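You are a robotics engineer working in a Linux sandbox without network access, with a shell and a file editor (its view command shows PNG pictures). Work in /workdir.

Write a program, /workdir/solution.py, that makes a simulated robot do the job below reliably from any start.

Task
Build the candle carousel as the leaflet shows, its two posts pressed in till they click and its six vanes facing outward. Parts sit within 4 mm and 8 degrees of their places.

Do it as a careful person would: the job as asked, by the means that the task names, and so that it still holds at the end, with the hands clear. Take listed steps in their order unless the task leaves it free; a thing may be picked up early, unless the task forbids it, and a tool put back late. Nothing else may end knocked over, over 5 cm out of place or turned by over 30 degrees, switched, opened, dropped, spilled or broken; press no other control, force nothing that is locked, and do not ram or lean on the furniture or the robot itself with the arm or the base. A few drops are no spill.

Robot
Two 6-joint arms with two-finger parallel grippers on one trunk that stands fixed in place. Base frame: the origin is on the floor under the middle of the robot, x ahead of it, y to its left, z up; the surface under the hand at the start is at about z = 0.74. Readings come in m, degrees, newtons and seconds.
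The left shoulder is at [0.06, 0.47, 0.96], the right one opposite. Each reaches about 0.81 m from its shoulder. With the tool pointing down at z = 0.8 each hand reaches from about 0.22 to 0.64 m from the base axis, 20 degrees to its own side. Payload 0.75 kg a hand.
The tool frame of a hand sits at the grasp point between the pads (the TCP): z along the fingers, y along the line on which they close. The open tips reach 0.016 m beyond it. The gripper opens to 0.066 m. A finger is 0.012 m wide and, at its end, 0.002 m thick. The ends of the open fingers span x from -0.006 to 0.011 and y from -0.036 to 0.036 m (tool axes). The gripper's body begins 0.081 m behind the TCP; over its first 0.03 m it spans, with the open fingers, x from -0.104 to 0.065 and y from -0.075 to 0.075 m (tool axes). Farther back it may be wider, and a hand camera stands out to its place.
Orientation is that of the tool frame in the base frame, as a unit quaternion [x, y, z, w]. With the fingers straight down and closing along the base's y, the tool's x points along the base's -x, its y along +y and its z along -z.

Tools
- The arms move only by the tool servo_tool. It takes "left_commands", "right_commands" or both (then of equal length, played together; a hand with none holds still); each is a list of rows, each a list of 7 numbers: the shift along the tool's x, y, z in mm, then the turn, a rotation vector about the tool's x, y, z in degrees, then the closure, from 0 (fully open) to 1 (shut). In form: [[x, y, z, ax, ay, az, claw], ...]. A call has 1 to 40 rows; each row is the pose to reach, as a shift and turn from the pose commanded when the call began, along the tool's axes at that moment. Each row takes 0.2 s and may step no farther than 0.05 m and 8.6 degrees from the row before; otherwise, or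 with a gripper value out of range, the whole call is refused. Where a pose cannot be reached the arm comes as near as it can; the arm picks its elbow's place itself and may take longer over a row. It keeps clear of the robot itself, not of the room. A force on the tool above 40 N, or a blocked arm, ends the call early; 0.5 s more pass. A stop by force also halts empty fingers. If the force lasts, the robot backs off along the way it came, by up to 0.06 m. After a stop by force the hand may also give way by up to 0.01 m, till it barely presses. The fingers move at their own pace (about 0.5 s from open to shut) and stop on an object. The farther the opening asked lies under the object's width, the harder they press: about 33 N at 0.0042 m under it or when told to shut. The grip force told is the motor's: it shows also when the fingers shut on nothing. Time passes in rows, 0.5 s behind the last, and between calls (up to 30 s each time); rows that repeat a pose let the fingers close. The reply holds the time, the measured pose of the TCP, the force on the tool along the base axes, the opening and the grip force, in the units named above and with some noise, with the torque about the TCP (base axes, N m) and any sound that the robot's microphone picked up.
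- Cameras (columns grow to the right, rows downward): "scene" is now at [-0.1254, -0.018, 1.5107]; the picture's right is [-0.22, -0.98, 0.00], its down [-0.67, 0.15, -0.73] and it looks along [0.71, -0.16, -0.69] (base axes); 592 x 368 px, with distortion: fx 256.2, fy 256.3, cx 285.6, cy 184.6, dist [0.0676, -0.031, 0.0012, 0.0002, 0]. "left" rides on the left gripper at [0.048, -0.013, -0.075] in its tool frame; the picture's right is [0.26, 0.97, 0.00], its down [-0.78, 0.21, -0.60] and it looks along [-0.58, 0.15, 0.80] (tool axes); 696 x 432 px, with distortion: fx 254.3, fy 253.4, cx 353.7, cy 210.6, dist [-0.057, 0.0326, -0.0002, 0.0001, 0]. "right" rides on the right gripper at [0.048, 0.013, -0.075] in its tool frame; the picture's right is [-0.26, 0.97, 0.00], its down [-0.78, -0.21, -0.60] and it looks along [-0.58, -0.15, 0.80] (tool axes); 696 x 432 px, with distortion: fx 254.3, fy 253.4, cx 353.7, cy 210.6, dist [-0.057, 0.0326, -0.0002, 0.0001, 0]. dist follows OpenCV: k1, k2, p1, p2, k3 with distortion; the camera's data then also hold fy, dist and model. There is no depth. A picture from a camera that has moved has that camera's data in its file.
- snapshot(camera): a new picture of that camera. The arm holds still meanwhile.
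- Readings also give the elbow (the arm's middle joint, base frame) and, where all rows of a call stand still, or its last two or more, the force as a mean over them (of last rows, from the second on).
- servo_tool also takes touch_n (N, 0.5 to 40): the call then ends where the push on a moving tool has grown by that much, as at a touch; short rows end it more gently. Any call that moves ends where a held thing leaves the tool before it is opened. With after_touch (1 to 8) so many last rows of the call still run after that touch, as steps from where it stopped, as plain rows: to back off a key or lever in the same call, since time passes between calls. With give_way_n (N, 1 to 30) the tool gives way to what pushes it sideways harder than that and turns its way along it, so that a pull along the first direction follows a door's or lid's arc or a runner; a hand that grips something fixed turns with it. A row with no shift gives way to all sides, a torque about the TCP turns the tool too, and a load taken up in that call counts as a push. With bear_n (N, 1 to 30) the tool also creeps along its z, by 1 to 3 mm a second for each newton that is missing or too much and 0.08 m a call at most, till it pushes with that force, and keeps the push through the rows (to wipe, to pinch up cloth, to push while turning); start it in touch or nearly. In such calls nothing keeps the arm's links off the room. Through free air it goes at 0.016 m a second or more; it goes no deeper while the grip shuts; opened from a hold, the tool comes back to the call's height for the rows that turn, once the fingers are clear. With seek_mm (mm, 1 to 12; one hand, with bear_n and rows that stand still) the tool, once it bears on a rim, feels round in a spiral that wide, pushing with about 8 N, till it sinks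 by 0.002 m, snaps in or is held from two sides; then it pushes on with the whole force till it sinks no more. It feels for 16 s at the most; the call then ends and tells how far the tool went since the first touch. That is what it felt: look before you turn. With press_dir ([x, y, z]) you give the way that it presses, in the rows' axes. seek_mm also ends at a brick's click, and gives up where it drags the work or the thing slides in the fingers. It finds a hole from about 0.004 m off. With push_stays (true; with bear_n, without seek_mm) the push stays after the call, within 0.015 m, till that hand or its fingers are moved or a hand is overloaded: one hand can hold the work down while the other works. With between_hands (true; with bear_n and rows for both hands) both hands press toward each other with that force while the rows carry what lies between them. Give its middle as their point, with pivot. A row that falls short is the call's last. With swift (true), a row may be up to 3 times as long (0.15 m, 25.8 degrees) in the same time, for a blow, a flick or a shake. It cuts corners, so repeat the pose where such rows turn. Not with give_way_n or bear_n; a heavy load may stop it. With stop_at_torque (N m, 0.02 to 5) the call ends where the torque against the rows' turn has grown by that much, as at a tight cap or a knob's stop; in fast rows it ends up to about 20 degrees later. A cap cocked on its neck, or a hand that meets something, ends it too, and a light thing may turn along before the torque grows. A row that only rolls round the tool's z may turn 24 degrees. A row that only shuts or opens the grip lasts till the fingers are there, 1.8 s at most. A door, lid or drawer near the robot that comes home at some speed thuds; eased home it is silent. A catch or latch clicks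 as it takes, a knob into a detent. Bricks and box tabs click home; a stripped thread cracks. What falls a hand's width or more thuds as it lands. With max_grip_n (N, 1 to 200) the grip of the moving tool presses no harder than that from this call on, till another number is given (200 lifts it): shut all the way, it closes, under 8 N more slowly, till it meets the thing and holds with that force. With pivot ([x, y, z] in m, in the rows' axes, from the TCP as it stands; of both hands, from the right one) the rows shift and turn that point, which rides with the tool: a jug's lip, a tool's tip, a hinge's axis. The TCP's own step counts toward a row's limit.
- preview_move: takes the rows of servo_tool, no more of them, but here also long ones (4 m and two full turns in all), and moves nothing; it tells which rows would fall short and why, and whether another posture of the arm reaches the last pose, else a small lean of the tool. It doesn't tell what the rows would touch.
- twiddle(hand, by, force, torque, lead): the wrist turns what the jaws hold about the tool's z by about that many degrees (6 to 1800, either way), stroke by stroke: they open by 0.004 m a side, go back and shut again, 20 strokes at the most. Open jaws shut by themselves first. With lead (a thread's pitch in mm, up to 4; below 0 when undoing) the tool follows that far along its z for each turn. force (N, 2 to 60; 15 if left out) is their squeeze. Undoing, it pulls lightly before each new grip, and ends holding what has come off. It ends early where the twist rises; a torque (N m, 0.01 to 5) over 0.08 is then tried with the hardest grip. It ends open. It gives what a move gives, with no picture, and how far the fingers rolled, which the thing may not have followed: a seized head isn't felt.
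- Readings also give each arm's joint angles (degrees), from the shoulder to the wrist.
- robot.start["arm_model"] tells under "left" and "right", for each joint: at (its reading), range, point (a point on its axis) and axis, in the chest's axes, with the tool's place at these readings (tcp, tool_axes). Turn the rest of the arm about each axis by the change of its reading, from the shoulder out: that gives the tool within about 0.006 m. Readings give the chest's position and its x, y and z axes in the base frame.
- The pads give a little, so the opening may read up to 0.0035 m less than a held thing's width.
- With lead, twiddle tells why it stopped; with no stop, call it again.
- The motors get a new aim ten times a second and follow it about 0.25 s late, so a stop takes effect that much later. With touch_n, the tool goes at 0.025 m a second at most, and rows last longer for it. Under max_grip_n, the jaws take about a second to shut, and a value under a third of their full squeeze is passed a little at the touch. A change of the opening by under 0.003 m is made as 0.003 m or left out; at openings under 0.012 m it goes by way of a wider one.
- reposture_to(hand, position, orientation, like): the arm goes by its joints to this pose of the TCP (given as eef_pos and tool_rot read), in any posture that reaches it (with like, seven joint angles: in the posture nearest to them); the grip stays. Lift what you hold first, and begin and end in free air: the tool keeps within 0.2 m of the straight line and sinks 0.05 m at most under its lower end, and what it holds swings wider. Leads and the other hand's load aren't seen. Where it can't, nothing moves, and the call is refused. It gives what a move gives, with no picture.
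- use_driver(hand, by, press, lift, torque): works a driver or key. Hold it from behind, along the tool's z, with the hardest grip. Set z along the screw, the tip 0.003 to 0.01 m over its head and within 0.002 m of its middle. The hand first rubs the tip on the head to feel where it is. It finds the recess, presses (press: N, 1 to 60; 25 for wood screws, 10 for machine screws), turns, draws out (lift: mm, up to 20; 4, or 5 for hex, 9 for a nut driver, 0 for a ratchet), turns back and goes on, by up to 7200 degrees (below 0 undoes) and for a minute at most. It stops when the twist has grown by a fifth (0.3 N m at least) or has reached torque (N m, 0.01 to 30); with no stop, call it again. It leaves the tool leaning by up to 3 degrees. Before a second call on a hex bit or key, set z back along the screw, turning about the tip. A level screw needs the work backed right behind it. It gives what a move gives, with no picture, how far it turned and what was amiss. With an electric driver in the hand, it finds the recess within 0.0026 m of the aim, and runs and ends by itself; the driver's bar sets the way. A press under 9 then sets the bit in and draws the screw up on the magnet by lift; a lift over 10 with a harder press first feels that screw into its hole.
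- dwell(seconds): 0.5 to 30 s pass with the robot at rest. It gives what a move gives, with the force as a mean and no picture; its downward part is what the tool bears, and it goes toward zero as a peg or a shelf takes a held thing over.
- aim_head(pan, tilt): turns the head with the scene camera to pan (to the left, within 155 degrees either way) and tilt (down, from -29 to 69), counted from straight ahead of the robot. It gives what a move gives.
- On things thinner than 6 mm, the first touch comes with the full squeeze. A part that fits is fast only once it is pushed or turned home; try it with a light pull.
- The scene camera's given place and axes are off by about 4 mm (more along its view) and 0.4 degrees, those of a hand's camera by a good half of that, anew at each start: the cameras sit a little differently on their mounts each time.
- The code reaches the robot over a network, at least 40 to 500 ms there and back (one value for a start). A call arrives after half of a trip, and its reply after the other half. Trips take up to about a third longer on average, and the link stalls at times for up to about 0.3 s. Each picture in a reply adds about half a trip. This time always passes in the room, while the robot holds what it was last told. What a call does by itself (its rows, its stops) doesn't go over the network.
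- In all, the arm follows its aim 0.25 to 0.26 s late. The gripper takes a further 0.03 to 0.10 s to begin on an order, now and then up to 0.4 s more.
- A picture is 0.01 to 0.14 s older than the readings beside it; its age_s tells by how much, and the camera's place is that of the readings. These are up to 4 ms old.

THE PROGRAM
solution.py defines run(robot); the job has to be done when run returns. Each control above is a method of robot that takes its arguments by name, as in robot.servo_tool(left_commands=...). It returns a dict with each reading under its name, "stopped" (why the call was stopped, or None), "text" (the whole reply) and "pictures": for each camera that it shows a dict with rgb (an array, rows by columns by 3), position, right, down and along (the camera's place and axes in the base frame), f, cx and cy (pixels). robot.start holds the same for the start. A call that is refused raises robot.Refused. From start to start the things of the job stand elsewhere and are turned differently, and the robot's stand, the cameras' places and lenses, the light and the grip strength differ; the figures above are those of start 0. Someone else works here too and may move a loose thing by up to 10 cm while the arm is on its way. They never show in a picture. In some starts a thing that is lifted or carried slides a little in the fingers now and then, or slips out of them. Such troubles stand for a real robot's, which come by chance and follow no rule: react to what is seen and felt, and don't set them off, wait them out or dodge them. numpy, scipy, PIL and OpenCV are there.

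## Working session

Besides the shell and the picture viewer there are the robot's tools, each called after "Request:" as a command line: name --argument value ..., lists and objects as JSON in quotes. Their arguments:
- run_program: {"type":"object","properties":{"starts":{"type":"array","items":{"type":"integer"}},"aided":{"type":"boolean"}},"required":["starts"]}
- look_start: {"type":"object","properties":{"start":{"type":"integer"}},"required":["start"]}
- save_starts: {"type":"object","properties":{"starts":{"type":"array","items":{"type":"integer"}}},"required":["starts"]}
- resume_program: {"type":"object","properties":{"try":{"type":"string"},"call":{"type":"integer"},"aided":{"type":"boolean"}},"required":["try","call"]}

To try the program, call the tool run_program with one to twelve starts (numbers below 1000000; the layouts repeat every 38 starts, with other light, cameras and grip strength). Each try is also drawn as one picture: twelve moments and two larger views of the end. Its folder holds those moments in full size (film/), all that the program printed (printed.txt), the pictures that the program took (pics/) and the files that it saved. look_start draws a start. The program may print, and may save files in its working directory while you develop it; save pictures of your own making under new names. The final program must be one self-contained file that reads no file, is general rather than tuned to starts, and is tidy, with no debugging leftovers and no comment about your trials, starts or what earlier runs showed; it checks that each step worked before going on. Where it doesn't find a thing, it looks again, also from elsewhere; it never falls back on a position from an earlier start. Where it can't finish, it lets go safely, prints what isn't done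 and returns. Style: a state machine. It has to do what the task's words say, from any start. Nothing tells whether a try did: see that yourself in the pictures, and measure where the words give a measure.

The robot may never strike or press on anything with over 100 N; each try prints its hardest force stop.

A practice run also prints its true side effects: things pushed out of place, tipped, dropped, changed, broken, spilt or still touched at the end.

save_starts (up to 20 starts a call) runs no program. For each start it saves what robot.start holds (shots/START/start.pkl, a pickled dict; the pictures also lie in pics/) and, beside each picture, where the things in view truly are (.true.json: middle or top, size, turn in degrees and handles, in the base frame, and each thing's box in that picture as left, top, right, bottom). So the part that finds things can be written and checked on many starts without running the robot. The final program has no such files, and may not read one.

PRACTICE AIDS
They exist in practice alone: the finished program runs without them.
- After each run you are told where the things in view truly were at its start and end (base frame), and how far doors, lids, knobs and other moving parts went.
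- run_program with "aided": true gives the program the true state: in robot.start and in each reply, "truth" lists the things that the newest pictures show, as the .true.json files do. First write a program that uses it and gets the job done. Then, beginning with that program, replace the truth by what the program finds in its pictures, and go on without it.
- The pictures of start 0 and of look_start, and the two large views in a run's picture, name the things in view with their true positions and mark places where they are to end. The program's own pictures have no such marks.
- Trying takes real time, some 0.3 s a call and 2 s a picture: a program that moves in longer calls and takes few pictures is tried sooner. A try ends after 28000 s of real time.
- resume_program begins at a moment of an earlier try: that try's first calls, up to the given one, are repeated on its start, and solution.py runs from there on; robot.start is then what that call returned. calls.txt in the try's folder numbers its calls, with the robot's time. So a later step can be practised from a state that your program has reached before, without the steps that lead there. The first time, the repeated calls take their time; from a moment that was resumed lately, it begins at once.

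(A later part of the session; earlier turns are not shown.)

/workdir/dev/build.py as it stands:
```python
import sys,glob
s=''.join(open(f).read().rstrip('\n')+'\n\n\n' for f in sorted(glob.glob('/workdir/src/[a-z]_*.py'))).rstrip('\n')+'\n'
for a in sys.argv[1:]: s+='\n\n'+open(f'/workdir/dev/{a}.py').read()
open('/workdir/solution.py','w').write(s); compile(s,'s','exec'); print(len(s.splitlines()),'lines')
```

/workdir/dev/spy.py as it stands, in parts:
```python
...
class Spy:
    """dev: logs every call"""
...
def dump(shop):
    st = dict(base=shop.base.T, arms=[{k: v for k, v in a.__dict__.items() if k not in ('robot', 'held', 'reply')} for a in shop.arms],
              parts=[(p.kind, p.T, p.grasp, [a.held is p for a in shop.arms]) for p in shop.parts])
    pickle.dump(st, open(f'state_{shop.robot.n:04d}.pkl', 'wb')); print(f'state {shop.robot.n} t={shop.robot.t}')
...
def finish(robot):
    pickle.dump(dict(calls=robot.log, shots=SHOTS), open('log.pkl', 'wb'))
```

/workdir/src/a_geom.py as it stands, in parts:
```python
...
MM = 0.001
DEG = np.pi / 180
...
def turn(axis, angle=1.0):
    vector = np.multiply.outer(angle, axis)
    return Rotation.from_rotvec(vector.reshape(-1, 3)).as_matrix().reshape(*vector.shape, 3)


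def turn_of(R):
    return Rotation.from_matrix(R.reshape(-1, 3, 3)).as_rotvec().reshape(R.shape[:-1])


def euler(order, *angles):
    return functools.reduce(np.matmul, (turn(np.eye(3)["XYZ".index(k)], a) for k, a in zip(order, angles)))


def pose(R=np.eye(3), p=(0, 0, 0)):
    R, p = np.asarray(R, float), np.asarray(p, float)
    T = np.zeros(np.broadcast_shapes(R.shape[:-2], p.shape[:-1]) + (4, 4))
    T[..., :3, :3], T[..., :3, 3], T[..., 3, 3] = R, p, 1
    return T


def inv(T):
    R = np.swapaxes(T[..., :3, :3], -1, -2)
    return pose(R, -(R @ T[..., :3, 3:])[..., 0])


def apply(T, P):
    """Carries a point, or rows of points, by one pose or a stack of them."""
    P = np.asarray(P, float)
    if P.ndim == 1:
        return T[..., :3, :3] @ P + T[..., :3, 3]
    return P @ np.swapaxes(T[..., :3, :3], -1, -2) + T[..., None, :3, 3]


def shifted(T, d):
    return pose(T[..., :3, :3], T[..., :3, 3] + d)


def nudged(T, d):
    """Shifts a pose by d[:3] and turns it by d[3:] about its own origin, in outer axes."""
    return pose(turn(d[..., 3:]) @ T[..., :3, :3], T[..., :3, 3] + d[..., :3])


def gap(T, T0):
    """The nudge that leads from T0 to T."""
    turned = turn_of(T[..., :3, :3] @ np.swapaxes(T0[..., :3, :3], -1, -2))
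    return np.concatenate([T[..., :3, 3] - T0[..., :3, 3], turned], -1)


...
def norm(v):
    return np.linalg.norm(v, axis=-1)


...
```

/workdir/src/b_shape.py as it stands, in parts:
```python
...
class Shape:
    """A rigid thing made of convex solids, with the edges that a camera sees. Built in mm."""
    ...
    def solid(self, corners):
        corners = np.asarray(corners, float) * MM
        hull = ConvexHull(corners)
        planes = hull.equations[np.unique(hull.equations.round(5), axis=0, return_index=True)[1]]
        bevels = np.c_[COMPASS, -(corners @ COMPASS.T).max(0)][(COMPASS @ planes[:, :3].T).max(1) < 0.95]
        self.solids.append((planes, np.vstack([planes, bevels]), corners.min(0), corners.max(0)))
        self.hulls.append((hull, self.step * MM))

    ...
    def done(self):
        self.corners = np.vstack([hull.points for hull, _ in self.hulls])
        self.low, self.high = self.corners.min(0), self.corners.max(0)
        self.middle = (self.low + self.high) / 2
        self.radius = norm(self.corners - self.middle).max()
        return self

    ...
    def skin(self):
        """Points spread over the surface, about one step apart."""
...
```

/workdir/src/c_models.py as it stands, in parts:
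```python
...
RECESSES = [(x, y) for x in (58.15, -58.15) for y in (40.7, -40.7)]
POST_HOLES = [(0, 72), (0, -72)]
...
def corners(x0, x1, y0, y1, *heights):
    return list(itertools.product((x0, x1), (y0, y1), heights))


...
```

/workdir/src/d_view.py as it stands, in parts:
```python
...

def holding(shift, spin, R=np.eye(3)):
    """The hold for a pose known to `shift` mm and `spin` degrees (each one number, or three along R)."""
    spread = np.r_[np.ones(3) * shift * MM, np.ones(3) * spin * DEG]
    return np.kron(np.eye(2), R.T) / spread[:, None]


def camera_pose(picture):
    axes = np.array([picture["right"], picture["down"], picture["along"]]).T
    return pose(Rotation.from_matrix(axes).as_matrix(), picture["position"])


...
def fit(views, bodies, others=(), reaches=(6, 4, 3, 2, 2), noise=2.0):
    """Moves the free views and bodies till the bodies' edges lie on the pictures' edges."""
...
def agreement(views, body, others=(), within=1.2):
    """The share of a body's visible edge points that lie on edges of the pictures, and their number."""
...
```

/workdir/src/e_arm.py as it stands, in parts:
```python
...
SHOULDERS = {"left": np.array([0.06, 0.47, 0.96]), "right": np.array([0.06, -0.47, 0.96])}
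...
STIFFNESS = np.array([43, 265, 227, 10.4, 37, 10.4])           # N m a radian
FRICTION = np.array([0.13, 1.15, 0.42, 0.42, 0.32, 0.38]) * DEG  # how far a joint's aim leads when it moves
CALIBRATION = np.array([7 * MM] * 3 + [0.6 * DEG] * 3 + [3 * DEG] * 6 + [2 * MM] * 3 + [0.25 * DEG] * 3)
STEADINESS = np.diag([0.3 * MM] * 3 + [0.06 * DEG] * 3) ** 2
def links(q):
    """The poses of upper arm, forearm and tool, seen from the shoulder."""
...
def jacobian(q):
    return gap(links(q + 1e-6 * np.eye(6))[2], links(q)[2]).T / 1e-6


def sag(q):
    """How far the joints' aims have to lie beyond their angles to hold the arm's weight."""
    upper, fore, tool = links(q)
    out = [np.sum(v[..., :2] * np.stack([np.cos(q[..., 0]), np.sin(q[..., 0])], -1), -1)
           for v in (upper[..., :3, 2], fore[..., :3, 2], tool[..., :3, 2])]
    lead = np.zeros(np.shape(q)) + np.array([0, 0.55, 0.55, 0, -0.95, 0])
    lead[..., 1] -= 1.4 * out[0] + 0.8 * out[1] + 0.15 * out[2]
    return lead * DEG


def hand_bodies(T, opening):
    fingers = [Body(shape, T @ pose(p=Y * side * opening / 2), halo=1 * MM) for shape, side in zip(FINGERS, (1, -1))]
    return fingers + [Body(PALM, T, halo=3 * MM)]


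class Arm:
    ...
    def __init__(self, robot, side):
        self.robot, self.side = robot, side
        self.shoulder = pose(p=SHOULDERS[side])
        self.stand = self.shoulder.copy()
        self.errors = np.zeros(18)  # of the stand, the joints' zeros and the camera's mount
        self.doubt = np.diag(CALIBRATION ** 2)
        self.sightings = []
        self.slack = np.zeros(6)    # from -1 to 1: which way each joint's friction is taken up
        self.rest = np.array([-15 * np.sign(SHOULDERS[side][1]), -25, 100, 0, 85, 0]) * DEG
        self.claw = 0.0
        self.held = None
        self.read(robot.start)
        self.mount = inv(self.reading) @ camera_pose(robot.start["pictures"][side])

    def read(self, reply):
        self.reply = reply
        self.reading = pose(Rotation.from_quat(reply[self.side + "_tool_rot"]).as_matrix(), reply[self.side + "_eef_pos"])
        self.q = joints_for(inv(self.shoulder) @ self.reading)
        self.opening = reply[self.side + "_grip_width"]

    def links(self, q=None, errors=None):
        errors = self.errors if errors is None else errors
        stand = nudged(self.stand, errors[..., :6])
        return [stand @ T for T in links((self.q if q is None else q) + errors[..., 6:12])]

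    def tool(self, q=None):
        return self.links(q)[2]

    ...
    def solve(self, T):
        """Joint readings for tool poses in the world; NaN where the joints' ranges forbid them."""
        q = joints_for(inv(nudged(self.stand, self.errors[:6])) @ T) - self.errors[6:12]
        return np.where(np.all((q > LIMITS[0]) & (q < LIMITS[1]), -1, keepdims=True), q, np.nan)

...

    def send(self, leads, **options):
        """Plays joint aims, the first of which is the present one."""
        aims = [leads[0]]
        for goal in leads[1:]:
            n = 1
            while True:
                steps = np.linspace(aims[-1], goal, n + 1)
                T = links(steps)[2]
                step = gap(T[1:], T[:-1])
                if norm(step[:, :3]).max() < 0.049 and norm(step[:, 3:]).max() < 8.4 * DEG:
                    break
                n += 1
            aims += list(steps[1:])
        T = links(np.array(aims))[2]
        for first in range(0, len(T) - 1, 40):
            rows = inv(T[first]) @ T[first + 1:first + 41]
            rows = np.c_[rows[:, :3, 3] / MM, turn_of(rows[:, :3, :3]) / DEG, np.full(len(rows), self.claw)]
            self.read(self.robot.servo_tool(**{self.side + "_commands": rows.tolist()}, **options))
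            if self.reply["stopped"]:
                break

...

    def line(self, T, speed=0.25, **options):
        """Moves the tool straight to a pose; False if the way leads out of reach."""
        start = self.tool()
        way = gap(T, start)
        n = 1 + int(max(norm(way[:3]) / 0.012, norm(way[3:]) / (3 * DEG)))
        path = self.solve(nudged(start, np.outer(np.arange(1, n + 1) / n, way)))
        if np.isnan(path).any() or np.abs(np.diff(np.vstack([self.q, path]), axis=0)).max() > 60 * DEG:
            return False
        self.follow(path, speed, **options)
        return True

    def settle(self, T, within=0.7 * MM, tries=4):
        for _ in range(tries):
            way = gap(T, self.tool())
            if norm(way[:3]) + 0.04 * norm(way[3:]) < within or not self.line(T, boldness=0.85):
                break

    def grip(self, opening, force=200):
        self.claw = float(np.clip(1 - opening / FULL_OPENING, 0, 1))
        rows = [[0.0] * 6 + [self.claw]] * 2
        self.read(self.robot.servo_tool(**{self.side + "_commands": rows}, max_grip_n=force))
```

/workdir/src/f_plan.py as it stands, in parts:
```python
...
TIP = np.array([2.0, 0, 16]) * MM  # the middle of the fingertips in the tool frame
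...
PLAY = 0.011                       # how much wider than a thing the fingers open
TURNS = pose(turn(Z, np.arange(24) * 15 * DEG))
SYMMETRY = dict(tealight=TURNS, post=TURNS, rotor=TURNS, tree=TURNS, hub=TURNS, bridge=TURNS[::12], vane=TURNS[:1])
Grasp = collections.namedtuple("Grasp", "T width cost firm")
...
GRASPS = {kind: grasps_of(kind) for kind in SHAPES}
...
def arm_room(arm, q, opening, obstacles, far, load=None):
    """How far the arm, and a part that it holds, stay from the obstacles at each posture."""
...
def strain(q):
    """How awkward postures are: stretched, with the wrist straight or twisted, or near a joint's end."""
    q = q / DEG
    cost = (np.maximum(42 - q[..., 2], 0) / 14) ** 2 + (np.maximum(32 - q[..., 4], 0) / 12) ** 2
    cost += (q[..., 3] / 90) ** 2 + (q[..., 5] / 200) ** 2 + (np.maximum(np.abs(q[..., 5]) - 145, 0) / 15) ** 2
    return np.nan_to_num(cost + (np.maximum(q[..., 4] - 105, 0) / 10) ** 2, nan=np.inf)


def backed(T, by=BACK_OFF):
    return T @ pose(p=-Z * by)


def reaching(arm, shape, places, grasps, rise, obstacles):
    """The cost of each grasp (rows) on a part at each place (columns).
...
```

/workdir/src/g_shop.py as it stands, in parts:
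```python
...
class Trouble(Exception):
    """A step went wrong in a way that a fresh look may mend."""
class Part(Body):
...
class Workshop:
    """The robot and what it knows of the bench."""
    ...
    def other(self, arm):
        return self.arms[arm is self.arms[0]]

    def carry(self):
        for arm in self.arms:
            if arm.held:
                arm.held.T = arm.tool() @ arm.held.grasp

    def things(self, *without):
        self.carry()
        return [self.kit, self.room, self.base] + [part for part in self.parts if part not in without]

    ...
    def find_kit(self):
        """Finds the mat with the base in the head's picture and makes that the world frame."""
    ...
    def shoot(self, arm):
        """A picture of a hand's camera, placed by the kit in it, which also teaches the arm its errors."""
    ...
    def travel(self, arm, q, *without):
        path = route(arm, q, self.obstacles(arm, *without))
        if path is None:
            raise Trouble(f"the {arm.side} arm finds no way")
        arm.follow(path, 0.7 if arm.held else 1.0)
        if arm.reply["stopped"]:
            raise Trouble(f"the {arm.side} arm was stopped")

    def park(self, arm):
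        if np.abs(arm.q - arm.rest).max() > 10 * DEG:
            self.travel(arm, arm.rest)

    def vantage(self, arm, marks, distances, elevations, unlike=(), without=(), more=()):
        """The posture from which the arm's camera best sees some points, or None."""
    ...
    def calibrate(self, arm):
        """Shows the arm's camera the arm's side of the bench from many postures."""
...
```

```bash
cd /workdir; python - <<'E'
s=open('src/e_arm.py').read()
a=s.index('def sag(q)'); b=s.index('def hand_bodies')
s=s[:a]+'''def lead(q, slack):
    """How far the joints' aims lie beyond their angles, against the arm's weight and their friction."""
    probes = np.asarray(q)[..., None, :] + np.vstack([np.zeros(6), 1e-6 * np.eye(6)])
    energy = 9.81 * sum(mass * apply(T, middle)[..., 2] for T, (mass, middle) in zip(links(probes), MASSES))
    burden = (energy[..., 1:] - energy[..., :1]) / 1e-6
    return SAG * burden + slack * (FRICTION + LOADED_FRICTION * np.abs(burden))


'''+s[b:]
a=s.index('FRICTION = '); b=s.index('CALIBRATION = ')
s=s[:a]+'''MASSES = (0.8, (0, 0, 0.18)), (0.75, (0, 0, 0.15)), (0.85, (-0.008, 0, -0.115))
SAG = np.array([0, 0.17, 0.1, 0.6, 0.45, 0.6]) * DEG            # for each N m of weight
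FRICTION = np.array([0.13, 0.55, 0.38, 0.18, 0.22, 0.18]) * DEG
LOADED_FRICTION = np.array([0, 0.075, 0, 0, 0, 0]) * DEG
'''+s[b:]
s=s.replace('''        self.read(robot.start)
''','''        self.read(robot.start)
        self.aim = self.q + lead(self.q, 0)
''')
a=s.index('    def send(self'); b=s.index('    def line(self')
s=s[:a]+'''    def send(self, goals, **options):
        """Moves the joints' aims through the given ones, a row each where the rows' limits allow."""
        aims = [self.aim]
        for goal in goals:
            for n in itertools.count(1):
                steps = np.linspace(aims[-1], goal, n + 1)
                T = links(steps)[2]
                step = gap(T[1:], T[:-1])
                if norm(step[:, :3]).max() < 0.049 and norm(step[:, 3:]).max() < 8.4 * DEG:
                    break
            aims += list(steps[1:])
        T = links(np.array(aims))[2]
        for first in range(0, len(T) - 1, 40):
            rows = inv(T[first]) @ T[first + 1:first + 41]
            rows = np.c_[rows[:, :3, 3] / MM, turn_of(rows[:, :3, :3]) / DEG, np.full(len(rows), self.claw)]
            self.read(self.robot.servo_tool(**{self.side + "_commands": rows.tolist()}, **options))
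            self.aim = aims[first + len(rows)]
            if self.reply["stopped"]:
                self.slack, self.aim = np.zeros(6), self.q + lead(self.q, 0)
                break

    def follow(self, path, speed=1.0, boldness=1.0, touching=False, start=None):
        """Moves through joint readings, taking up each joint's friction the way it is to go.

        A move that may end `touching` something keeps its push, which the next move gives up.
        """
        path = np.vstack([self.q if start is None else start, path])
        fine = np.vstack([np.linspace(a, b, 8, endpoint=False) for a, b in zip(path, path[1:])] + [path[-1]])
        T = links(fine)[2]
        step = gap(T[1:], T[:-1])
        length = np.r_[0, np.cumsum(np.maximum(norm(step[:, :3]) / 0.044, norm(step[:, 3:]) / (7.6 * DEG)) + 1e-9)]
        pace = np.ones(int(np.ceil(length[-1] / speed)))
        pace = np.r_[0.5, pace, 0.5, 0.2] if len(pace) > 1 and speed > 0.2 else pace
        marks = np.r_[0, np.cumsum(pace)] / pace.sum() * length[-1]
        rows = np.stack([np.interp(marks, length, column) for column in fine.T], 1)
        slack = [self.slack]
        for change in np.diff(rows, axis=0):
            eager = boldness * np.clip(np.abs(change) / (0.06 * DEG), 0, 1)
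            slack.append(slack[-1] + eager * (np.sign(change) - slack[-1]))
        self.slack = slack[-1]
        self.send(rows + lead(rows, np.array([slack[1]] + slack[1:])))
        if not touching and not self.reply["stopped"]:
            idle = lead(self.q, 0)
            moved = ((self.q - path[0]) * self.slack > 0.2 * DEG) & (np.abs(self.slack) > 0.7)
            felt = np.clip((self.aim - self.q - idle) / (lead(self.q, 1) - idle), -1, 1)
            self.slack = np.where(moved, np.sign(self.slack), felt)
            self.aim = self.q + lead(self.q, self.slack)

'''+s[b:]
s=s.replace('''            if norm(way[:3]) + 0.04 * norm(way[3:]) < within or not self.line(T, boldness=0.85):
                break''','''            way[3:] *= norm(way[3:]) > 0.6 * DEG
            if norm(way[:3]) + 0.04 * norm(way[3:]) < within or not self.line(nudged(self.tool(), way), boldness=0.85):
                break''')
open('src/e_arm.py','w').write(s)
s=open('src/d_view.py').read()
a=s.index('def holding'); b=s.index('def camera_pose')
s=s[:a]+'''def holding(shift, spin, R=np.eye(3), lever=(0, 0, 0)):
    """The hold for a pose known to `shift` mm, at `lever` from its origin, and to `spin` degrees.

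    Each is one number, or three along the axes of R.
    """
    spread = np.r_[np.ones(3) * shift * MM, np.ones(3) * spin * DEG]
    hold = np.kron(np.eye(2), R.T)
    hold[:3, 3:] = R.T @ np.cross(np.eye(3), lever).T
    return hold / spread[:, None]


'''+s[b:]
open('src/d_view.py','w').write(s)
E
cat > dev/x.py <<'E'
NAME = {'red tealight': 'tealight', 'carousel rotor': 'rotor', 'little tree': 'tree', 'bridge bar': 'bridge', 'vane hub': 'hub', 'carousel vane': 'vane', 'carousel post': 'post'}
def truth_parts(shop, truth):
    """upright parts from the truth"""
    by = [t for t in truth if t['name'] == 'bridge bar'][0]['centre']; o = np.array([by[0] - .11, by[1] + .225, .749])
    for t in truth:
        k = NAME[t['name']]
        if t['tilt'] > 3: continue
        p = np.array(t['centre']) - o; p[2] = t['foot_top_z'][0] - .749
        if k == 'vane': p[0] -= .031
        shop.parts.append(Part(k, pose(turn(Z, (t['yaw'] + (90 if k == 'bridge' else 0)) * DEG), p)))
        if k == 'post': shop.parts.append(Part(k, pose(p=p - Y * .05)))
def setup(robot):
    robot = Spy(robot); shop = Workshop(robot)
    for arm in shop.arms: arm.follow([arm.rest])
    robot.aim_head(pan=0, tilt=52); shop.find_kit(); truth_parts(shop, robot.truth)
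    for arm in shop.arms: shop.calibrate(arm); shop.park(arm)
    dump(shop); return robot, shop
def refit(part, views, shop, hold, reaches=(6, 4, 3, 2, 2)):
    part.prior, part.hold = part.T.copy(), hold
    fit(views, [part], shop.things(shop.room, part), reaches); part.hold = None
    print(f'  fit {part.kind} n={[v.n for v in views]} moved', gap(part.T, part.prior) / U, 'sd', np.sqrt(np.diag(part.spread)) / U, 'agree %.2f %d' % agreement(views, part, shop.things(shop.room)))
def inhand(arm, views, shop):
    p = arm.held; shop.carry(); T = arm.tool()
    p.prior, p.hold = p.T.copy(), holding((2, .6, 2), (2, 5, 2), T[:3, :3], apply(T, TIP - Z * .004) - p.T[:3, 3])
    others = shop.things(shop.room, p); fit(views, [p], others, (8, 6, 4, 3, 2, 2)); p.hold = None
    g = inv(T) @ p.T; tip = apply(inv(p.grasp), TIP)
    print(f'  inhand {p.kind} n={[v.n for v in views]} slid', (apply(g, tip) - TIP) / MM, turn_of(g[:3, :3] @ p.grasp[:3, :3].T) / DEG, 'sd', np.sqrt(np.diag(p.spread)) / U, 'agree %.2f %d' % agreement(views, p, others), 'open', arm.opening)
    p.grasp = g
def pick(shop, arm, part, seats, rise=.03, force=200, only=None):
    g = GRASPS[part.kind]; sym = SYMMETRY[part.kind]; shop.park(shop.other(arm)); obs = shop.things(part)
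    a = reaching(arm, part.shape, part.T @ sym, g, Z * rise, obs)
    b = reaching(arm, part.shape, np.concatenate([s @ sym for s in seats]), g, Z * rise, obs).min(1) if seats else 0
    c = a + (g.cost + b + np.where(g.firm | (not seats), 0, np.inf) + (0 if only is None else np.where(only(g), 0, np.inf)))[:, None]; i, k = np.unravel_index(np.argmin(c), c.shape)
    G = sym[k] @ g.T[i]; print('pick', part.kind, arm.side, 'cost', c[i, k], 'tip', apply(g.T[i], TIP) / MM, 'z', g.T[i][:3, 2], 'x', g.T[i][:3, 0])
    if not np.isfinite(c[i, k]): raise Trouble('no grasp')
    shop.travel(arm, arm.solve(backed(part.T @ G))); arm.grip(g.width[i] + PLAY + .008)
    v = shop.shoot(arm); refit(part, [v], shop, holding((2, 2, .5), (1, 1, 5)))
    G = nudged(part.T, np.r_[0, 0, 0, 0, 0, 0]) @ G
    arm.grip(g.width[i] + PLAY); arm.line(backed(G, .012)); arm.line(G, .15); print('  at grasp', gap(arm.tool(), G) / U); arm.settle(G, 1.2 * MM, 2); print('  at grasp', gap(arm.tool(), G) / U)
    arm.grip(0, force); print('  closed', arm.opening, arm.reply[arm.side + '_grasp_force'], gap(arm.tool(), G) / U)
    part.grasp = inv(arm.tool()) @ part.T; arm.held = part
    T = shifted(arm.tool(), Z * rise); arm.line(T, .15); print('  lifted', gap(arm.tool(), T) / U, arm.opening)
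    inhand(arm, [shop.shoot(arm)], shop)
def marks(part, n=60):
    P = part.shape.skin; return apply(part.T, P[::len(P) // n])
def show(shop, arm, tilts=(0,)):
    part = arm.held; o = shop.other(arm); sg = np.sign(SHOULDERS[arm.side][1])
    for tilt in tilts:
        R = euler('ZXZ', *np.meshgrid(np.arange(0, 360, 30) * DEG * (tilt != 0), [tilt * DEG], np.arange(0, 360, 30) * DEG)).reshape(-1, 3, 3)
        T = pose(R, np.array([-.11, sg * .0, .23]) - R @ part.shape.middle); q = arm.solve(T @ inv(part.grasp)); c = strain(q) + (3 * sg * R[:, 1, 2] * -1 if tilt else 0)
        c[arm_room(arm, np.nan_to_num(q), arm.opening, shop.things(part), .03, part) < .025] = np.inf
        if not np.isfinite(c.min()): continue
        shop.park(o); shop.travel(arm, q[np.argmin(c)]); shop.carry(); V = [shop.shoot(arm)]
        low = apply(part.T, part.shape.skin[part.shape.skin[:, 2] < .035][::20])
        for el in ((0, 10), (20, 40), (10, 30, 50)):
            qv = shop.vantage(o, low, (.07, .1), el, [v.T[:3, 3] for v in V], [part], [part])
            if qv is not None: shop.travel(o, qv); V.append(shop.shoot(o))
        inhand(arm, V, shop)
    shop.park(o)
def place(shop, arm, seat, depth, spin=True, observer=True, target=None, offset=0, extra=.003):
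    """seat: function giving the pose; depth: how far above the seat the peg is free"""
    part = arm.held; sym = SYMMETRY[part.kind]; o = shop.other(arm); shop.park(o)
    g = Grasp(inv(part.grasp)[None], np.array([arm.opening]), 0, 0); c = reaching(arm, Shape0, seat() @ sym, g, Z * (depth + .01), shop.things(part))[0]; k = np.argmin(c); print('place', part.kind, 'cost', c[k])
    goal = lambda h: shifted(seat() @ sym[k], Z * h + offset) @ inv(part.grasp)
    shop.travel(arm, arm.solve(goal(depth + .025))); arm.line(goal(depth + .008)); shop.carry(); V = [shop.shoot(arm)]
    if observer:
        P = np.vstack([apply(part.T, part.shape.skin[part.shape.skin[:, 2] < .015][::10]), apply(seat(), Z * depth + TURNS[:, :3, 0] * .005) + Z * .001])
        qv = shop.vantage(o, P, (.08, .12, .18, .25), (15, 30, 45), [V[0].T[:3, 3]], [part], [part])
        if qv is not None: shop.travel(o, qv); V.append(shop.shoot(o))
    inhand(arm, V, shop)
    if target is not None: refit(target, V, shop, holding(1, (2, 2, 8)))
    def off(): shop.carry(); return gap(part.T, seat() @ sym[k]) / U
    for attempt in range(4):
        arm.line(goal(depth + .004), .1); print('  above', off())
        arm.line(goal(depth + .0015), .1, boldness=.85); print('  above', off())
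        arm.line(goal(depth - .004), .04, touching=True); e = off(); print('  enter', e, arm.reply[arm.side + '_contact_force'])
        if e[2] < depth / MM - 1.8: break
        shop.shoot(arm); arm.line(goal(depth + .008), .1)
    if depth > .005: arm.line(goal(-extra), .08, touching=True); print('  down', off(), arm.reply[arm.side + '_contact_force'])
    shop.shoot(arm)
    return off
def release(shop, arm):
    part = arm.held; shop.carry(); arm.held = None; T = arm.tool(); arm.grip(arm.opening + PLAY + .002); print('  sprang', gap(arm.tool(), T) / U)
    arm.line(backed(T)); V = [shop.shoot(arm)]; o = shop.other(arm)
    if np.abs(o.q - o.rest).max() > .2: V.append(shop.shoot(o))
    refit(part, V, shop, holding(3, 4)); print('  rests at', gap(part.T, np.eye(4))[:3] / MM, part.T[:3, 2] / DEG); dump(shop)
Shape0 = Shape(1); Shape0.solid(corners(900, 901, 900, 901, 900, 901)); Shape0.done()
def P(x, y, z, a=0): return pose(turn(Z, a * DEG), np.array([x, y, z]) * MM)
def press(shop, arm, off, forces=(5, 10, 15, 20, 25, 30)):
    q = arm.q.copy(); J = jacobian(q); base = q + lead(q, arm.slack)
    for f in forces:
        arm.send(np.linspace(arm.aim, base + J[:3].T @ (-Z * f) / STIFFNESS, 4)[1:].tolist() + [base + J[:3].T @ (-Z * f) / STIFFNESS] * 2)
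        print('  press', f, off(), 'F', arm.reply[arm.side + '_contact_force'], arm.reply.get(arm.side + '_mean force'), 'dq', (arm.q - q) / DEG)
        if arm.reply['stopped']: break
    shop.shoot(arm); arm.send(np.linspace(arm.aim, arm.q + lead(arm.q, 0), 4)[1:]); arm.slack *= 0; print('  eased', off())
E
cat > dev/e3.py <<'E'
def run(robot):
    try:
        robot, shop = setup(robot); L, R = shop.arms
        of = lambda k: [p for p in shop.parts if p.kind == k]
        tl = sorted(of('tealight'), key=lambda p: -p.T[1, 3])[0]; seat = P(*RECESSES[2], 13)
        pick(shop, L, tl, [seat], force=10); show(shop, L); place(shop, L, lambda: seat, .004); release(shop, L)
        for post, hole in zip(of('post')[::-1], POST_HOLES[::-1]):
            seat = P(*hole, 5.7); pick(shop, L, post, [seat])
            if hole[1] < 0: show(shop, L)
            off = place(shop, L, lambda: seat, .0113); press(shop, L, off); release(shop, L)
        ro = of('rotor')[0]; seat = P(0, 0, 3); pick(shop, L, ro, [seat], .035); show(shop, L); place(shop, L, lambda: seat, .014, extra=.006); release(shop, L)
    except Exception: traceback.print_exc(file=__import__('sys').stdout)
    finish(robot)
E
python dev/build.py spy x e3
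```

```text
1250 lines
```

Request:
run_program --starts '[36,33]' --aided true

```text
start 36: the program ran to its end; ended at 433 s after 222 calls; force stops 2, the hardest at 46 N; side effects: none; picture: runs/012_start36/film.png
truly, at the start (base frame, m): red tealight middle [0.333, -0.104, 0.757], turned -159.0 degrees; red tealight middle [0.314, 0.023, 0.757], turned -106.0 degrees; red tealight middle [0.316, 0.15, 0.757], turned 57.0 degrees; red tealight middle [0.402, 0.132, 0.757], turned -90.0 degrees; carousel rotor middle [0.475, 0.232, 0.829], turned -90.0 degrees; little tree middle [0.58, 0.157, 0.784], turned -90.0 degrees; little tree middle [0.58, 0.107, 0.784], turned -90.0 degrees; bridge bar middle [0.59, -0.283, 0.765], turned -90.0 degrees; vane hub middle [0.495, 0.117, 0.768], turned -90.0 degrees; carousel vane middle [0.371, -0.208, 0.767], turned 0.0 degrees; carousel vane middle [0.371, -0.273, 0.767], turned 0.0 degrees; carousel vane middle [0.424, -0.333, 0.771], turned -3.0 degrees; carousel vane middle [0.486, -0.208, 0.767], turned 0.0 degrees; carousel vane middle [0.468, -0.294, 0.765], turned 163.0 degrees; carousel vane middle [0.334, -0.418, 0.754], turned -1.0 degrees; carousel post middle [0.58, 0.262, 0.817], turned -90.0 degrees
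truly, at the end (base frame, m): red tealight middle [0.333, -0.104, 0.757], turned -159.0 degrees; red tealight middle [0.314, 0.023, 0.757], turned -106.0 degrees; red tealight middle [0.424, -0.021, 0.77], turned 77.0 degrees; red tealight middle [0.402, 0.132, 0.757], turned -90.0 degrees; carousel rotor middle [0.488, -0.069, 0.841], turned -14.0 degrees; little tree middle [0.58, 0.157, 0.784], turned -90.0 degrees; little tree middle [0.58, 0.107, 0.784], turned -90.0 degrees; bridge bar middle [0.59, -0.283, 0.765], turned -90.0 degrees; vane hub middle [0.495, 0.117, 0.768], turned -90.0 degrees; carousel vane middle [0.371, -0.208, 0.767], turned 0.0 degrees; carousel vane middle [0.423, -0.334, 0.771], turned -4.0 degrees; carousel vane middle [0.486, -0.208, 0.767], turned 0.0 degrees; carousel vane middle [0.469, -0.303, 0.766], turned 165.0 degrees; carousel vane middle [0.334, -0.418, 0.754], turned -1.0 degrees; carousel post middle [0.481, 0.011, 0.819], turned -140.0 degrees; carousel post middle [0.427, -0.096, 0.775], turned -117.0 degrees
1.84 -0.    0.12  0.04] 0.0126
  inhand rotor n=[182] slid [ 0.5   0.55 -0.31] [ 0.29 -0.23  0.08] sd [0.37 0.24 0.47 0.14 0.24 1.07] agree 0.89 78 open 0.0126
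  inhand rotor n=[184, 186, 188, 190] slid [0.36 0.1  1.09] [ 0.12 -0.43  0.3 ] sd [0.2  0.18 0.13 0.11 0.16 0.7 ] agree 0.66 393 open 0.0126
place rotor cost 0.76375661154725
  inhand rotor n=[194, 196] slid [0.36 0.06 0.49] [-0.74  1.04 -0.39] sd [0.65 0.57 0.33 0.36 0.41 1.82] agree 0.18 246 open 0.0126
  above [ 4.08 -5.03 30.33 -0.99 -0.95  0.02]
   [198] servo_tool: heard: snap
  above [ 3.39 -4.17 29.13 -1.45 -1.    0.14]
  enter [ 2.36 -2.23 27.89 -0.59 -0.33  0.06] [-9.2, 10.1, 27.3]
  above [ 3.09 -2.88 28.21 -0.77 -0.92 -0.14]
  above [ 3.43 -3.78 28.71 -1.28 -0.76  0.32]
   [204] servo_tool: stops so far: 1, the hardest at 43 N | stopped in row 7 (left hand): the force on the tool passed its limit at 43 N (the readings are from after the stop); the commanded pose is now the measured one
  enter [ 4.19 -4.36 29.85 -1.56 -0.99  0.41] [-3.5, 3.8, 4.2]
   [206] servo_tool: stops so far: 1, the hardest at 43 N
   [207] servo_tool: stops so far: 1, the hardest at 43 N
  above [ 3.9  -4.01 29.77 -1.46 -0.73  0.4 ]
   [208] servo_tool: stops so far: 1, the hardest at 43 N
  above [ 3.47 -2.63 28.95 -0.77 -0.92 -0.14]
   [209] servo_tool: stops so far: 1, the hardest at 43 N
  enter [ 5.06 -4.7  29.46 -1.46 -1.09  0.36] [-0.9, 5.5, 33.3]
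   [211] servo_tool: stops so far: 1, the hardest at 43 N
   [212] servo_tool: stops so far: 1, the hardest at 43 N
  above [ 3.91 -2.93 29.08 -0.84 -1.15 -0.05]
   [213] servo_tool: stops so far: 1, the hardest at 43 N
  above [ 3.32 -3.12 29.13 -1.03 -0.71  0.22]
   [214] servo_tool: stops so far: 2, the hardest at 46 N | stopped in row 8 (left hand): the force on the tool passed its limit at 46 N (the readings are from after the stop); the commanded pose is now the measured one
  enter [ 3.19 -3.94 30.36 -1.65 -0.67  0.12] [-5.7, 5.1, 1.4]
   [216] servo_tool: stops so far: 2, the hardest at 46 N
   [217] servo_tool: stops so far: 2, the hardest at 46 N
  down [ 8.   -8.66 30.84 -2.69 -1.87  0.65] [-1.6, 5.7, 27.5]
   [219] servo_tool: stops so far: 2, the hardest at 46 N
  sprang [ 0.25  0.17  0.4   0.12  0.09 -0.13]
   [220] servo_tool: stops so far: 2, the hardest at 46 N
  fit rotor n=[221, 222] moved [ 0.76 -0.46 -0.06 -0.25 -0.13 -2.29] sd [0.41 0.55 0.33 0.37 0.34 1.8 ] agree 0.20 292
  rests at [ 8.36 -9.3  33.49] [-1.95  3.02 57.18]
state 222 t=431.3

start 33: the program ran to its end; ended at 180 s after 96 calls; force stops 0; side effects: carousel post is still touched; picture: runs/012_start33/film.png
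truly, at the start (base frame, m): red tealight middle [0.298, 0.137, 0.757], turned -177.0 degrees; red tealight middle [0.31, -0.06, 0.757], turned 166.0 degrees; red tealight middle [0.39, 0.326, 0.757], turned 153.0 degrees; red tealight middle [0.325, 0.345, 0.757], turned -3.0 degrees; carousel rotor middle [0.475, 0.332, 0.829], turned -90.0 degrees; little tree middle [0.58, 0.257, 0.784], turned -90.0 degrees; little tree middle [0.58, 0.207, 0.784], turned -90.0 degrees; bridge bar middle [0.59, -0.183, 0.765], turned -90.0 degrees; vane hub middle [0.495, 0.217, 0.768], turned -90.0 degrees; carousel vane middle [0.327, 0.096, 0.761], turned -10.0 degrees; carousel vane middle [0.403, -0.23, 0.761], turned -104.0 degrees; carousel vane middle [0.547, -0.332, 0.75], turned -15.0 degrees; carousel vane middle [0.396, -0.326, 0.759], turned -154.0 degrees; carousel vane middle [0.328, -0.142, 0.764], turned -19.0 degrees; carousel vane middle [0.53, -0.195, 0.761], turned -136.0 degrees; carousel post middle [0.58, 0.362, 0.817], turned -90.0 degrees
truly, at the end (base frame, m): red tealight middle [0.298, 0.137, 0.757], turned -177.0 degrees; red tealight middle [0.31, -0.06, 0.757], turned 166.0 degrees; red tealight middle [0.39, 0.326, 0.757], turned 153.0 degrees; red tealight middle [0.422, 0.084, 0.77], turned -31.0 degrees; carousel rotor middle [0.475, 0.332, 0.829], turned -90.0 degrees; little tree middle [0.58, 0.257, 0.784], turned -90.0 degrees; little tree middle [0.58, 0.207, 0.784], turned -90.0 degrees; bridge bar middle [0.59, -0.183, 0.765], turned -90.0 degrees; vane hub middle [0.495, 0.217, 0.768], turned -90.0 degrees; carousel vane middle [0.327, 0.096, 0.761], turned -10.0 degrees; carousel vane middle [0.403, -0.23, 0.761], turned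 -104.0 degrees; carousel vane middle [0.547, -0.332, 0.75], turned -15.0 degrees; carousel vane middle [0.396, -0.326, 0.759], turned -155.0 degrees; carousel vane middle [0.328, -0.142, 0.764], turned -19.0 degrees; carousel vane middle [0.53, -0.195, 0.761], turned -136.0 degrees; carousel post middle [0.58, 0.362, 0.817], turned -90.0 degrees
] sd [0.33 0.32 0.46 1.46 1.39 2.  ] agree 0.74 74 open 0.0365
  above [ 0.97 -1.4   6.74 -0.16  0.08 -0.16]
  above [ 0.37  0.64  6.77  0.   -0.11 -0.17]
  enter [-0.29 -0.88  2.36 -0.32 -0.22  0.31] [-0.4, 0.9, 1.9]
  above [ 0.44  0.21  8.48  0.12 -0.16  0.2 ]
  above [-0.15  0.17  6.06  0.05 -0.    0.29]
  enter [ 0.04  0.15  0.12 -0.16  0.1   0.26] [2.4, -2.9, 4.0]
  sprang [ 0.05 -0.22 -0.39 -0.07  0.01 -0.1 ]
  fit tealight n=[74, 75] moved [ 0.24  0.66 -0.82 -0.88  0.31  0.  ] sd [0.41 0.4  0.38 1.46 1.84 4.  ] agree 0.86 73
  rests at [-58.18  41.26  12.56] [ 0.3   1.   57.29]
state 75 t=136.7
pick post left cost 0.2984420657114518 tip [ 2.05  0.   29.36] z [ 0.34  0.   -0.94] x [-0.94  0.   -0.34]
  fit post n=[79] moved [-1.3   0.49 -0.31  0.1  -0.29 -0.  ] sd [1.06 0.84 0.26 0.51 0.63 5.  ] agree 0.78 91
  at grasp [-0.26  1.2  -0.04  0.3  -0.14  0.24]
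  at grasp [-1.07 -0.11 -2.88  0.09  0.04  0.44]
  closed 0.0145 30.4 [-1.3  -1.73 -1.78 -0.11 -0.12  0.4 ]
  lifted [-1.18  0.05  0.13 -0.01  0.18 -0.21] 0.0145
  inhand post n=[87] slid [ 1.19  0.26 -0.5 ] [-1.68 -5.53  0.52] sd [1.13 0.94 1.6  0.79 1.01 1.98] agree 0.46 63 open 0.0145
   [92] servo_tool: right hand out of reach, approached as far as the arm can: row 17 (row 17: the arm would meet the robot's body; short by 0.012 m and 9.0 degrees)
   [94] servo_tool: right hand out of reach, approached as far as the arm can: row 2 (row 2: the arm would meet the robot's body; short by 0.006 m and 4.0 degrees)
  inhand post n=[89, 91, 93, 95] slid [ 1.22 -0.15 -3.58] [-0.18 -0.11  0.  ] sd [0.36 0.44 0.37 0.51 0.46 2.  ] agree 0.42 115 open 0.0145
place post cost inf
Traceback (most recent call last):
  File "solution.py", line 1247, in run
    off = place(shop, L, lambda: seat, .0113); press(shop, L, off); release(shop, L)
  File "solution.py", line 1205, in place
    shop.travel(arm, arm.solve(goal(depth + .025))); arm.line(goal(depth + .008)); shop.carry(); V = [shop.shoot(arm)]
    ~~~~~~~~~~~^^^^^^^^^^^^^^^^^^^^^^^^^^^^^^^^^^^^
  File "solution.py", line 1041, in travel
    path = route(arm, q, self.obstacles(arm, *without))
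  File "solution.py", line 901, in route
    if clear(arm.q, goal):
       ~~~~~^^^^^^^^^^^^^
  File "solution.py", line 895, in clear
    q = np.linspace(a, b, 2 + int(np.abs(b - a) @ [0.6, 0.6, 0.45, 0.2, 0.2, 0.12] / 0.014))[1:]
                              ~~~^^^^^^^^^^^^^^^^^^^^^^^^^^^^^^^^^^^^^^^^^^^^^^^^^^^^^^^^^^
ValueError: cannot convert float NaN to integer
```

```bash
cd /workdir; cut -c1-260 runs/012_start36/printed.txt | head -105
```

```text
state 38 t=71.8
pick tealight left cost 0.42907767000830443 tip [0.17 0.   9.02] z [ 0.17  0.   -0.98] x [-0.98  0.   -0.17]
  fit tealight n=[41] moved [ 0.39  0.29 -0.07 -0.18  0.04  0.  ] sd [0.34 0.38 0.46 0.92 0.95 5.  ] agree 0.89 55
  at grasp [ 0.6  -0.5   0.99  0.25  0.01 -0.16]
  at grasp [-2.91  3.94 -3.44  0.7   0.38 -0.18]
  closed 0.0367 9.2 [-3.61  5.26 -3.54  0.8   0.32 -0.01]
  lifted [-0.82  0.35 -0.99  0.31  0.49 -0.09] 0.0367
  inhand tealight n=[49] slid [ 0.22 -1.17  1.85] [ 0.64 -0.27  1.35] sd [0.52 0.67 0.8  1.53 1.52 1.91] agree 0.70 45 open 0.0367
place tealight cost 0.3096012832864277
  inhand tealight n=[52, 54] slid [ 0.83 -0.7  -1.24] [1.13 0.74 0.62] sd [0.33 0.3  0.31 1.11 1.27 1.88] agree 0.76 88 open 0.0367
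  above [-0.85  1.82  7.45  0.48  0.25  0.08]
  above [-1.89  2.58  3.25  0.54  0.35 -0.01]
  enter [ 1.98 -3.18  1.34 -0.65 -0.46 -0.33] [-1.6, 1.8, 3.4]
  sprang [-0.3   0.2  -0.37 -0.08  0.   -0.12]
  fit tealight n=[61, 62] moved [-1.42  2.65 -0.29  0.43  0.62 -0.03] sd [0.44 0.46 0.41 1.63 1.87 4.  ] agree 0.82 73
  rests at [-57.3   39.89  13.  ] [ 0.02  0.15 57.3 ]
state 62 t=111.2
pick post left cost 2.3332207141009373 tip [ -5.2   0.  102. ] z [-0.87  0.   -0.5 ] x [-0.5   0.    0.87]
  fit post n=[66] moved [-0.19  0.03 -0.03  0.28 -0.12  0.  ] sd [0.74 0.56 0.47 0.32 0.4  5.  ] agree 0.92 102
  at grasp [ 1.59  0.07  0.48 -0.37 -0.21 -0.08]
  at grasp [ 0.4  -0.81  0.48 -0.36 -0.38  0.03]
  closed 0.0144 33.4 [-0.81 -0.36 -0.5  -0.08 -0.48 -0.14]
  lifted [-2.6   0.5  -5.22  0.41  0.58  0.07] 0.0144
  inhand post n=[74] slid [ 0.04 -0.05 -0.14] [-0.65  0.75 -1.04] sd [2.71 1.   1.02 0.53 1.33 1.98] agree 0.95 56 open 0.0144
  inhand post n=[77, 79, 81, 83] slid [ 0.62 -0.32 -1.89] [ 0.11 -0.24  0.3 ] sd [0.21 0.22 0.23 0.18 0.15 2.  ] agree 0.71 319 open 0.0144
place post cost 1.2176232538810485
  inhand post n=[88, 90] slid [-0.55  0.06  1.39] [0.08 0.32 0.05] sd [0.6  1.08 0.68 0.68 0.42 1.98] agree 0.83 156 open 0.0144
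  above [ 0.37  0.09 17.25  0.28 -0.21  0.04]
  above [ 0.01 -0.83 11.46 -0.12  0.26 -0.24]
  enter [ 0.   -0.88 10.85 -0.33 -0.27  0.41] [1.4, -1.5, 2.7]
  above [-0.2  -0.76 16.06 -0.05  0.07 -0.43]
  above [ 0.7   0.73 15.94 -0.05  0.19  0.11]
  enter [ 0.54 -0.47 12.56 -0.44 -0.25  0.37] [0.0, -1.5, 1.9]
  above [-0.1  -1.46 20.51 -0.33 -0.07 -0.02]
  above [ 0.44 -0.08 12.67 -0.27 -0.2   0.32]
  enter [-0.25 -0.46 11.02  0.06 -0.07 -0.2 ] [-4.7, 9.4, 4.2]
  above [ 0.02  0.92 15.35  0.22  0.21  0.12]
  above [ 0.95 -1.78 16.48 -0.47 -0.2  -0.06]
  enter [ 0.01 -0.92 12.43 -0.25 -0.43 -0.29] [-1.6, 6.5, 4.4]
  down [ 3.03 -4.44 12.32 -0.56 -0.77 -0.17] [-5.8, 12.1, 6.3]
  press 5 [ 2.23 -4.42 12.79 -1.03  0.38  0.21] F [-0.8, 6.4, 7.3] [-1.09, 6.08, 7.42] dq [ 0.26 -0.1  -0.42 -2.51  0.19  1.52]
  press 10 [ 0.47 -4.64 12.64 -1.77  1.55  1.11] F [3.1, -0.9, 12.9] [2.04, -0.17, 13.59] dq [ 0.36 -0.13 -0.71 -4.03  0.61  1.48]
  press 15 [-2.81 -4.59 12.4  -2.36  2.95  2.06] F [2.6, -2.3, 19.3] [2.89, -0.68, 19.3] dq [ 0.39 -0.22 -1.03 -6.03  1.29  1.82]
  press 20 [-12.37  -3.23   1.42  -3.43   6.05   3.66] F [1.4, -1.9, 22.7] [2.15, -1.58, 21.41] dq [ 0.42 -0.25 -0.01 -8.49  1.43  0.48]
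  press 25 [-17.68  -2.36  -1.71  -3.68   7.67   4.33] F [-0.7, 5.8, 25.1] [-0.68, 5.96, 25.06] dq [  0.43  -0.39   0.18 -10.55   1.82   0.94]
  press 30 [-28.82   0.29 -16.36  -4.11  10.98   5.84] F [-0.6, 3.3, 26.2] [-0.5, 3.14, 25.8] dq [  0.46  -0.01   0.99 -13.58   2.07   0.43]
  eased [-28.13   1.95 -15.46  -3.88  10.97   6.13]
  sprang [-0.08 -0.6   0.7  -0.37  0.02 -0.05]
  fit post n=[123, 124] moved [ 1.01 -0.62  0.44 -0.7  -1.33  0.24] sd [1.26 1.5  0.59 1.1  0.87 3.93] agree 0.22 165
  rests at [-27.12 -70.67  -9.32] [ 9.34  5.15 56.29]
state 124 t=243.8
pick post left cost 0.07425269796970564 tip [ 2.05  0.   99.36] z [ 0.34  0.   -0.94] x [-0.94  0.   -0.34]
  fit post n=[128] moved [ 0.1   0.39 -0.03 -0.08 -0.29  0.  ] sd [0.65 0.42 0.47 0.26 0.41 5.  ] agree 0.84 102
  at grasp [ 0.01  0.94  0.69 -0.07 -0.2   0.  ]
  at grasp [ 0.01  0.94  0.69 -0.07 -0.2   0.  ]
  closed 0.0144 33.2 [ 1.12  0.14  0.99 -0.21 -0.42 -0.25]
  lifted [-0.31 -0.44 -2.44  0.26  0.65 -0.05] 0.0144
  inhand post n=[134] slid [ 0.4   0.19 -0.1 ] [ 0.18 -1.11  0.1 ] sd [0.58 0.33 0.7  0.24 0.52 1.96] agree 0.83 93 open 0.0144
place post cost 0.0014627630708510687
  inhand post n=[137, 139] slid [-0.17  0.52  0.48] [0.08 0.15 0.18] sd [0.3  0.37 0.4  0.28 0.29 1.99] agree 0.83 163 open 0.0144
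  above [ 1.61  2.05 15.07  0.47 -0.11 -0.05]
  above [-0.23  1.16 11.77  0.1  -0.08  0.02]
  enter [-0.02 -1.48 10.26 -0.32 -0.18  0.05] [-3.7, 3.9, 4.0]
  above [-2.14  0.77 11.89  0.08  0.17 -0.02]
  above [ 0.18 -1.59 18.47 -0.31 -0.18 -0.08]
  enter [ 1.22 -0.32 10.88 -0.11 -0.1   0.46] [-6.0, 5.6, 1.9]
  above [ 1.99  2.12 14.87  0.29 -0.38  0.42]
  above [-0.42 -1.23 15.98 -0.27 -0.08 -0.09]
  enter [ 0.43 -2.39 10.99 -0.51 -0.24 -0.46] [1.1, -1.4, 3.8]
  above [-1.52  1.78 12.9   0.25  0.36  0.1 ]
  above [-1.1   1.27 12.1   0.09  0.16 -0.15]
  enter [ 0.91 -1.12 11.67 -0.2  -0.23 -0.07] [-0.9, 2.3, 2.3]
  down [ 0.43 -2.66  0.76 -0.55 -0.46  0.04] [1.6, -1.5, 8.1]
  press 5 [ 0.15 -2.54  0.66 -0.6  -0.32 -0.1 ] F [0.2, -0.2, 9.5] [1.16, -0.53, 9.81] dq [ 0.02 -0.07  0.2  -0.14 -0.09  0.16]
  press 10 [-1.69 -1.25  0.07 -0.46 -0.01 -0.23] F [4.9, -4.4, 16.9] [4.08, -3.74, 16.46] dq [ 0.05 -0.2   0.49 -0.36  0.07  0.38]
  press 15 [-4.65  2.14 -1.6   0.08  0.55  0.18] F [3.0, -2.6, 17.8] [3.2, -2.96, 17.9] dq [ 0.04 -0.26  0.74 -0.27  0.65 -0.06]
  press 20 [-8.38  5.34 -6.51  0.51  1.39  0.33] F [3.7, -2.2, 16.3] [6.6, -5.8, 18.05] dq [ 0.14 -0.06  1.14 -0.63  0.93 -0.02]
   [166] servo_tool: stopped in row 5 (left hand): the held thing left the tool; the commanded pose is now the measured one
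  press 25 [-29.46  26.73 -47.4    4.8    5.53   0.37] F [-0.2, 0.1, 1.8] [1.25, -0.36, 1.47] dq [ 0.11  2.99  2.53 -0.91  2.45  0.05]
  eased [-30.16  26.42 -47.57   4.74   5.67   0.35]
  sprang [-0.2   0.4  -0.2   0.15  0.06  0.  ]
  fit post n=[171, 172] moved [-0.73 -0.18  0.19  0.67  0.93  0.01] sd [1.8  1.59 0.96 1.   1.08 3.96] agree 0.28 121
  rests at [-30.89  98.24 -41.67] [ 6.6  -5.37 56.66]
state 172 t=326.2
pick rotor left cost 1.1125373947564778 tip [-3.86  0.   45.4 ] z [-0.64  0.   -0.77] x [-0.77  0.    0.64]
  fit rotor n=[176] moved [ 0.43  1.06 -0.15 -0.11 -0.04  0.04] sd [0.31 0.22 0.39 0.12 0.33 0.78] agree 0.94 125
  at grasp [-0.27  0.92 -0.05 -0.07  0.03 -0.28]
  at grasp [-0.27  0.92 -0.05 -0.07  0.03 -0.28]
  closed 0.0126 32.8 [-0.77  0.13  0.35 -0.35 -0.16 -0.15]
  lifted [ 0.18 -0.27 -1.84 -0.    0.12  0.04] 0.0126
  inhand rotor n=[182] slid [ 0.5   0.55 -0.31] [ 0.29 -0.23  0.08] sd [0.37 0.24 0.47 0.14 0.24 1.07] agree 0.89 78 open 0.0126
  inhand rotor n=[184, 186, 188, 190] slid [0.36 0.1  1.09] [ 0.12 -0.43  0.3 ] sd [0.2  0.18 0.13 0.11 0.16 0.7 ] agree 0.66 393 open 0.0126
place rotor cost 0.76375661154725
  inhand rotor n=[194, 196] slid [0.36 0.06 0.49] [-0.74  1.04 -0.39] sd [0.65 0.57 0.33 0.36 0.41 1.82] agree 0.18 246 open 0.0126
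  above [ 4.08 -5.03 30.33 -0.99 -0.95  0.02]
   [198] servo_tool: heard: snap
  above [ 3.39 -4.17 29.13 -1.45 -1.    0.14]
  enter [ 2.36 -2.23 27.89 -0.59 -0.33  0.06] [-9.2, 10.1, 27.3]
  above [ 3.09 -2.88 28.21 -0.77 -0.92 -0.14]
  above [ 3.43 -3.78 28.71 -1.28 -0.76  0.32]
   [204] servo_tool: stops so far: 1, the hardest at 43 N | stopped in row 7 (left hand): the force on the tool passed its limit at 43 N (the readings are from after the stop); the commanded pose is now the measured one
  enter [ 4.19 -4.36 29.85 -1.56 -0.99  0.41] [-3.5, 3.8, 4.2]
   [206] servo_tool: stops so far: 1, the hardest at 43 N
   [207] servo_tool: stops so far: 1, the hardest at 43 N
  above [ 3.9  -4.01 29.77 -1.46 -0.73  0.4 ]
```

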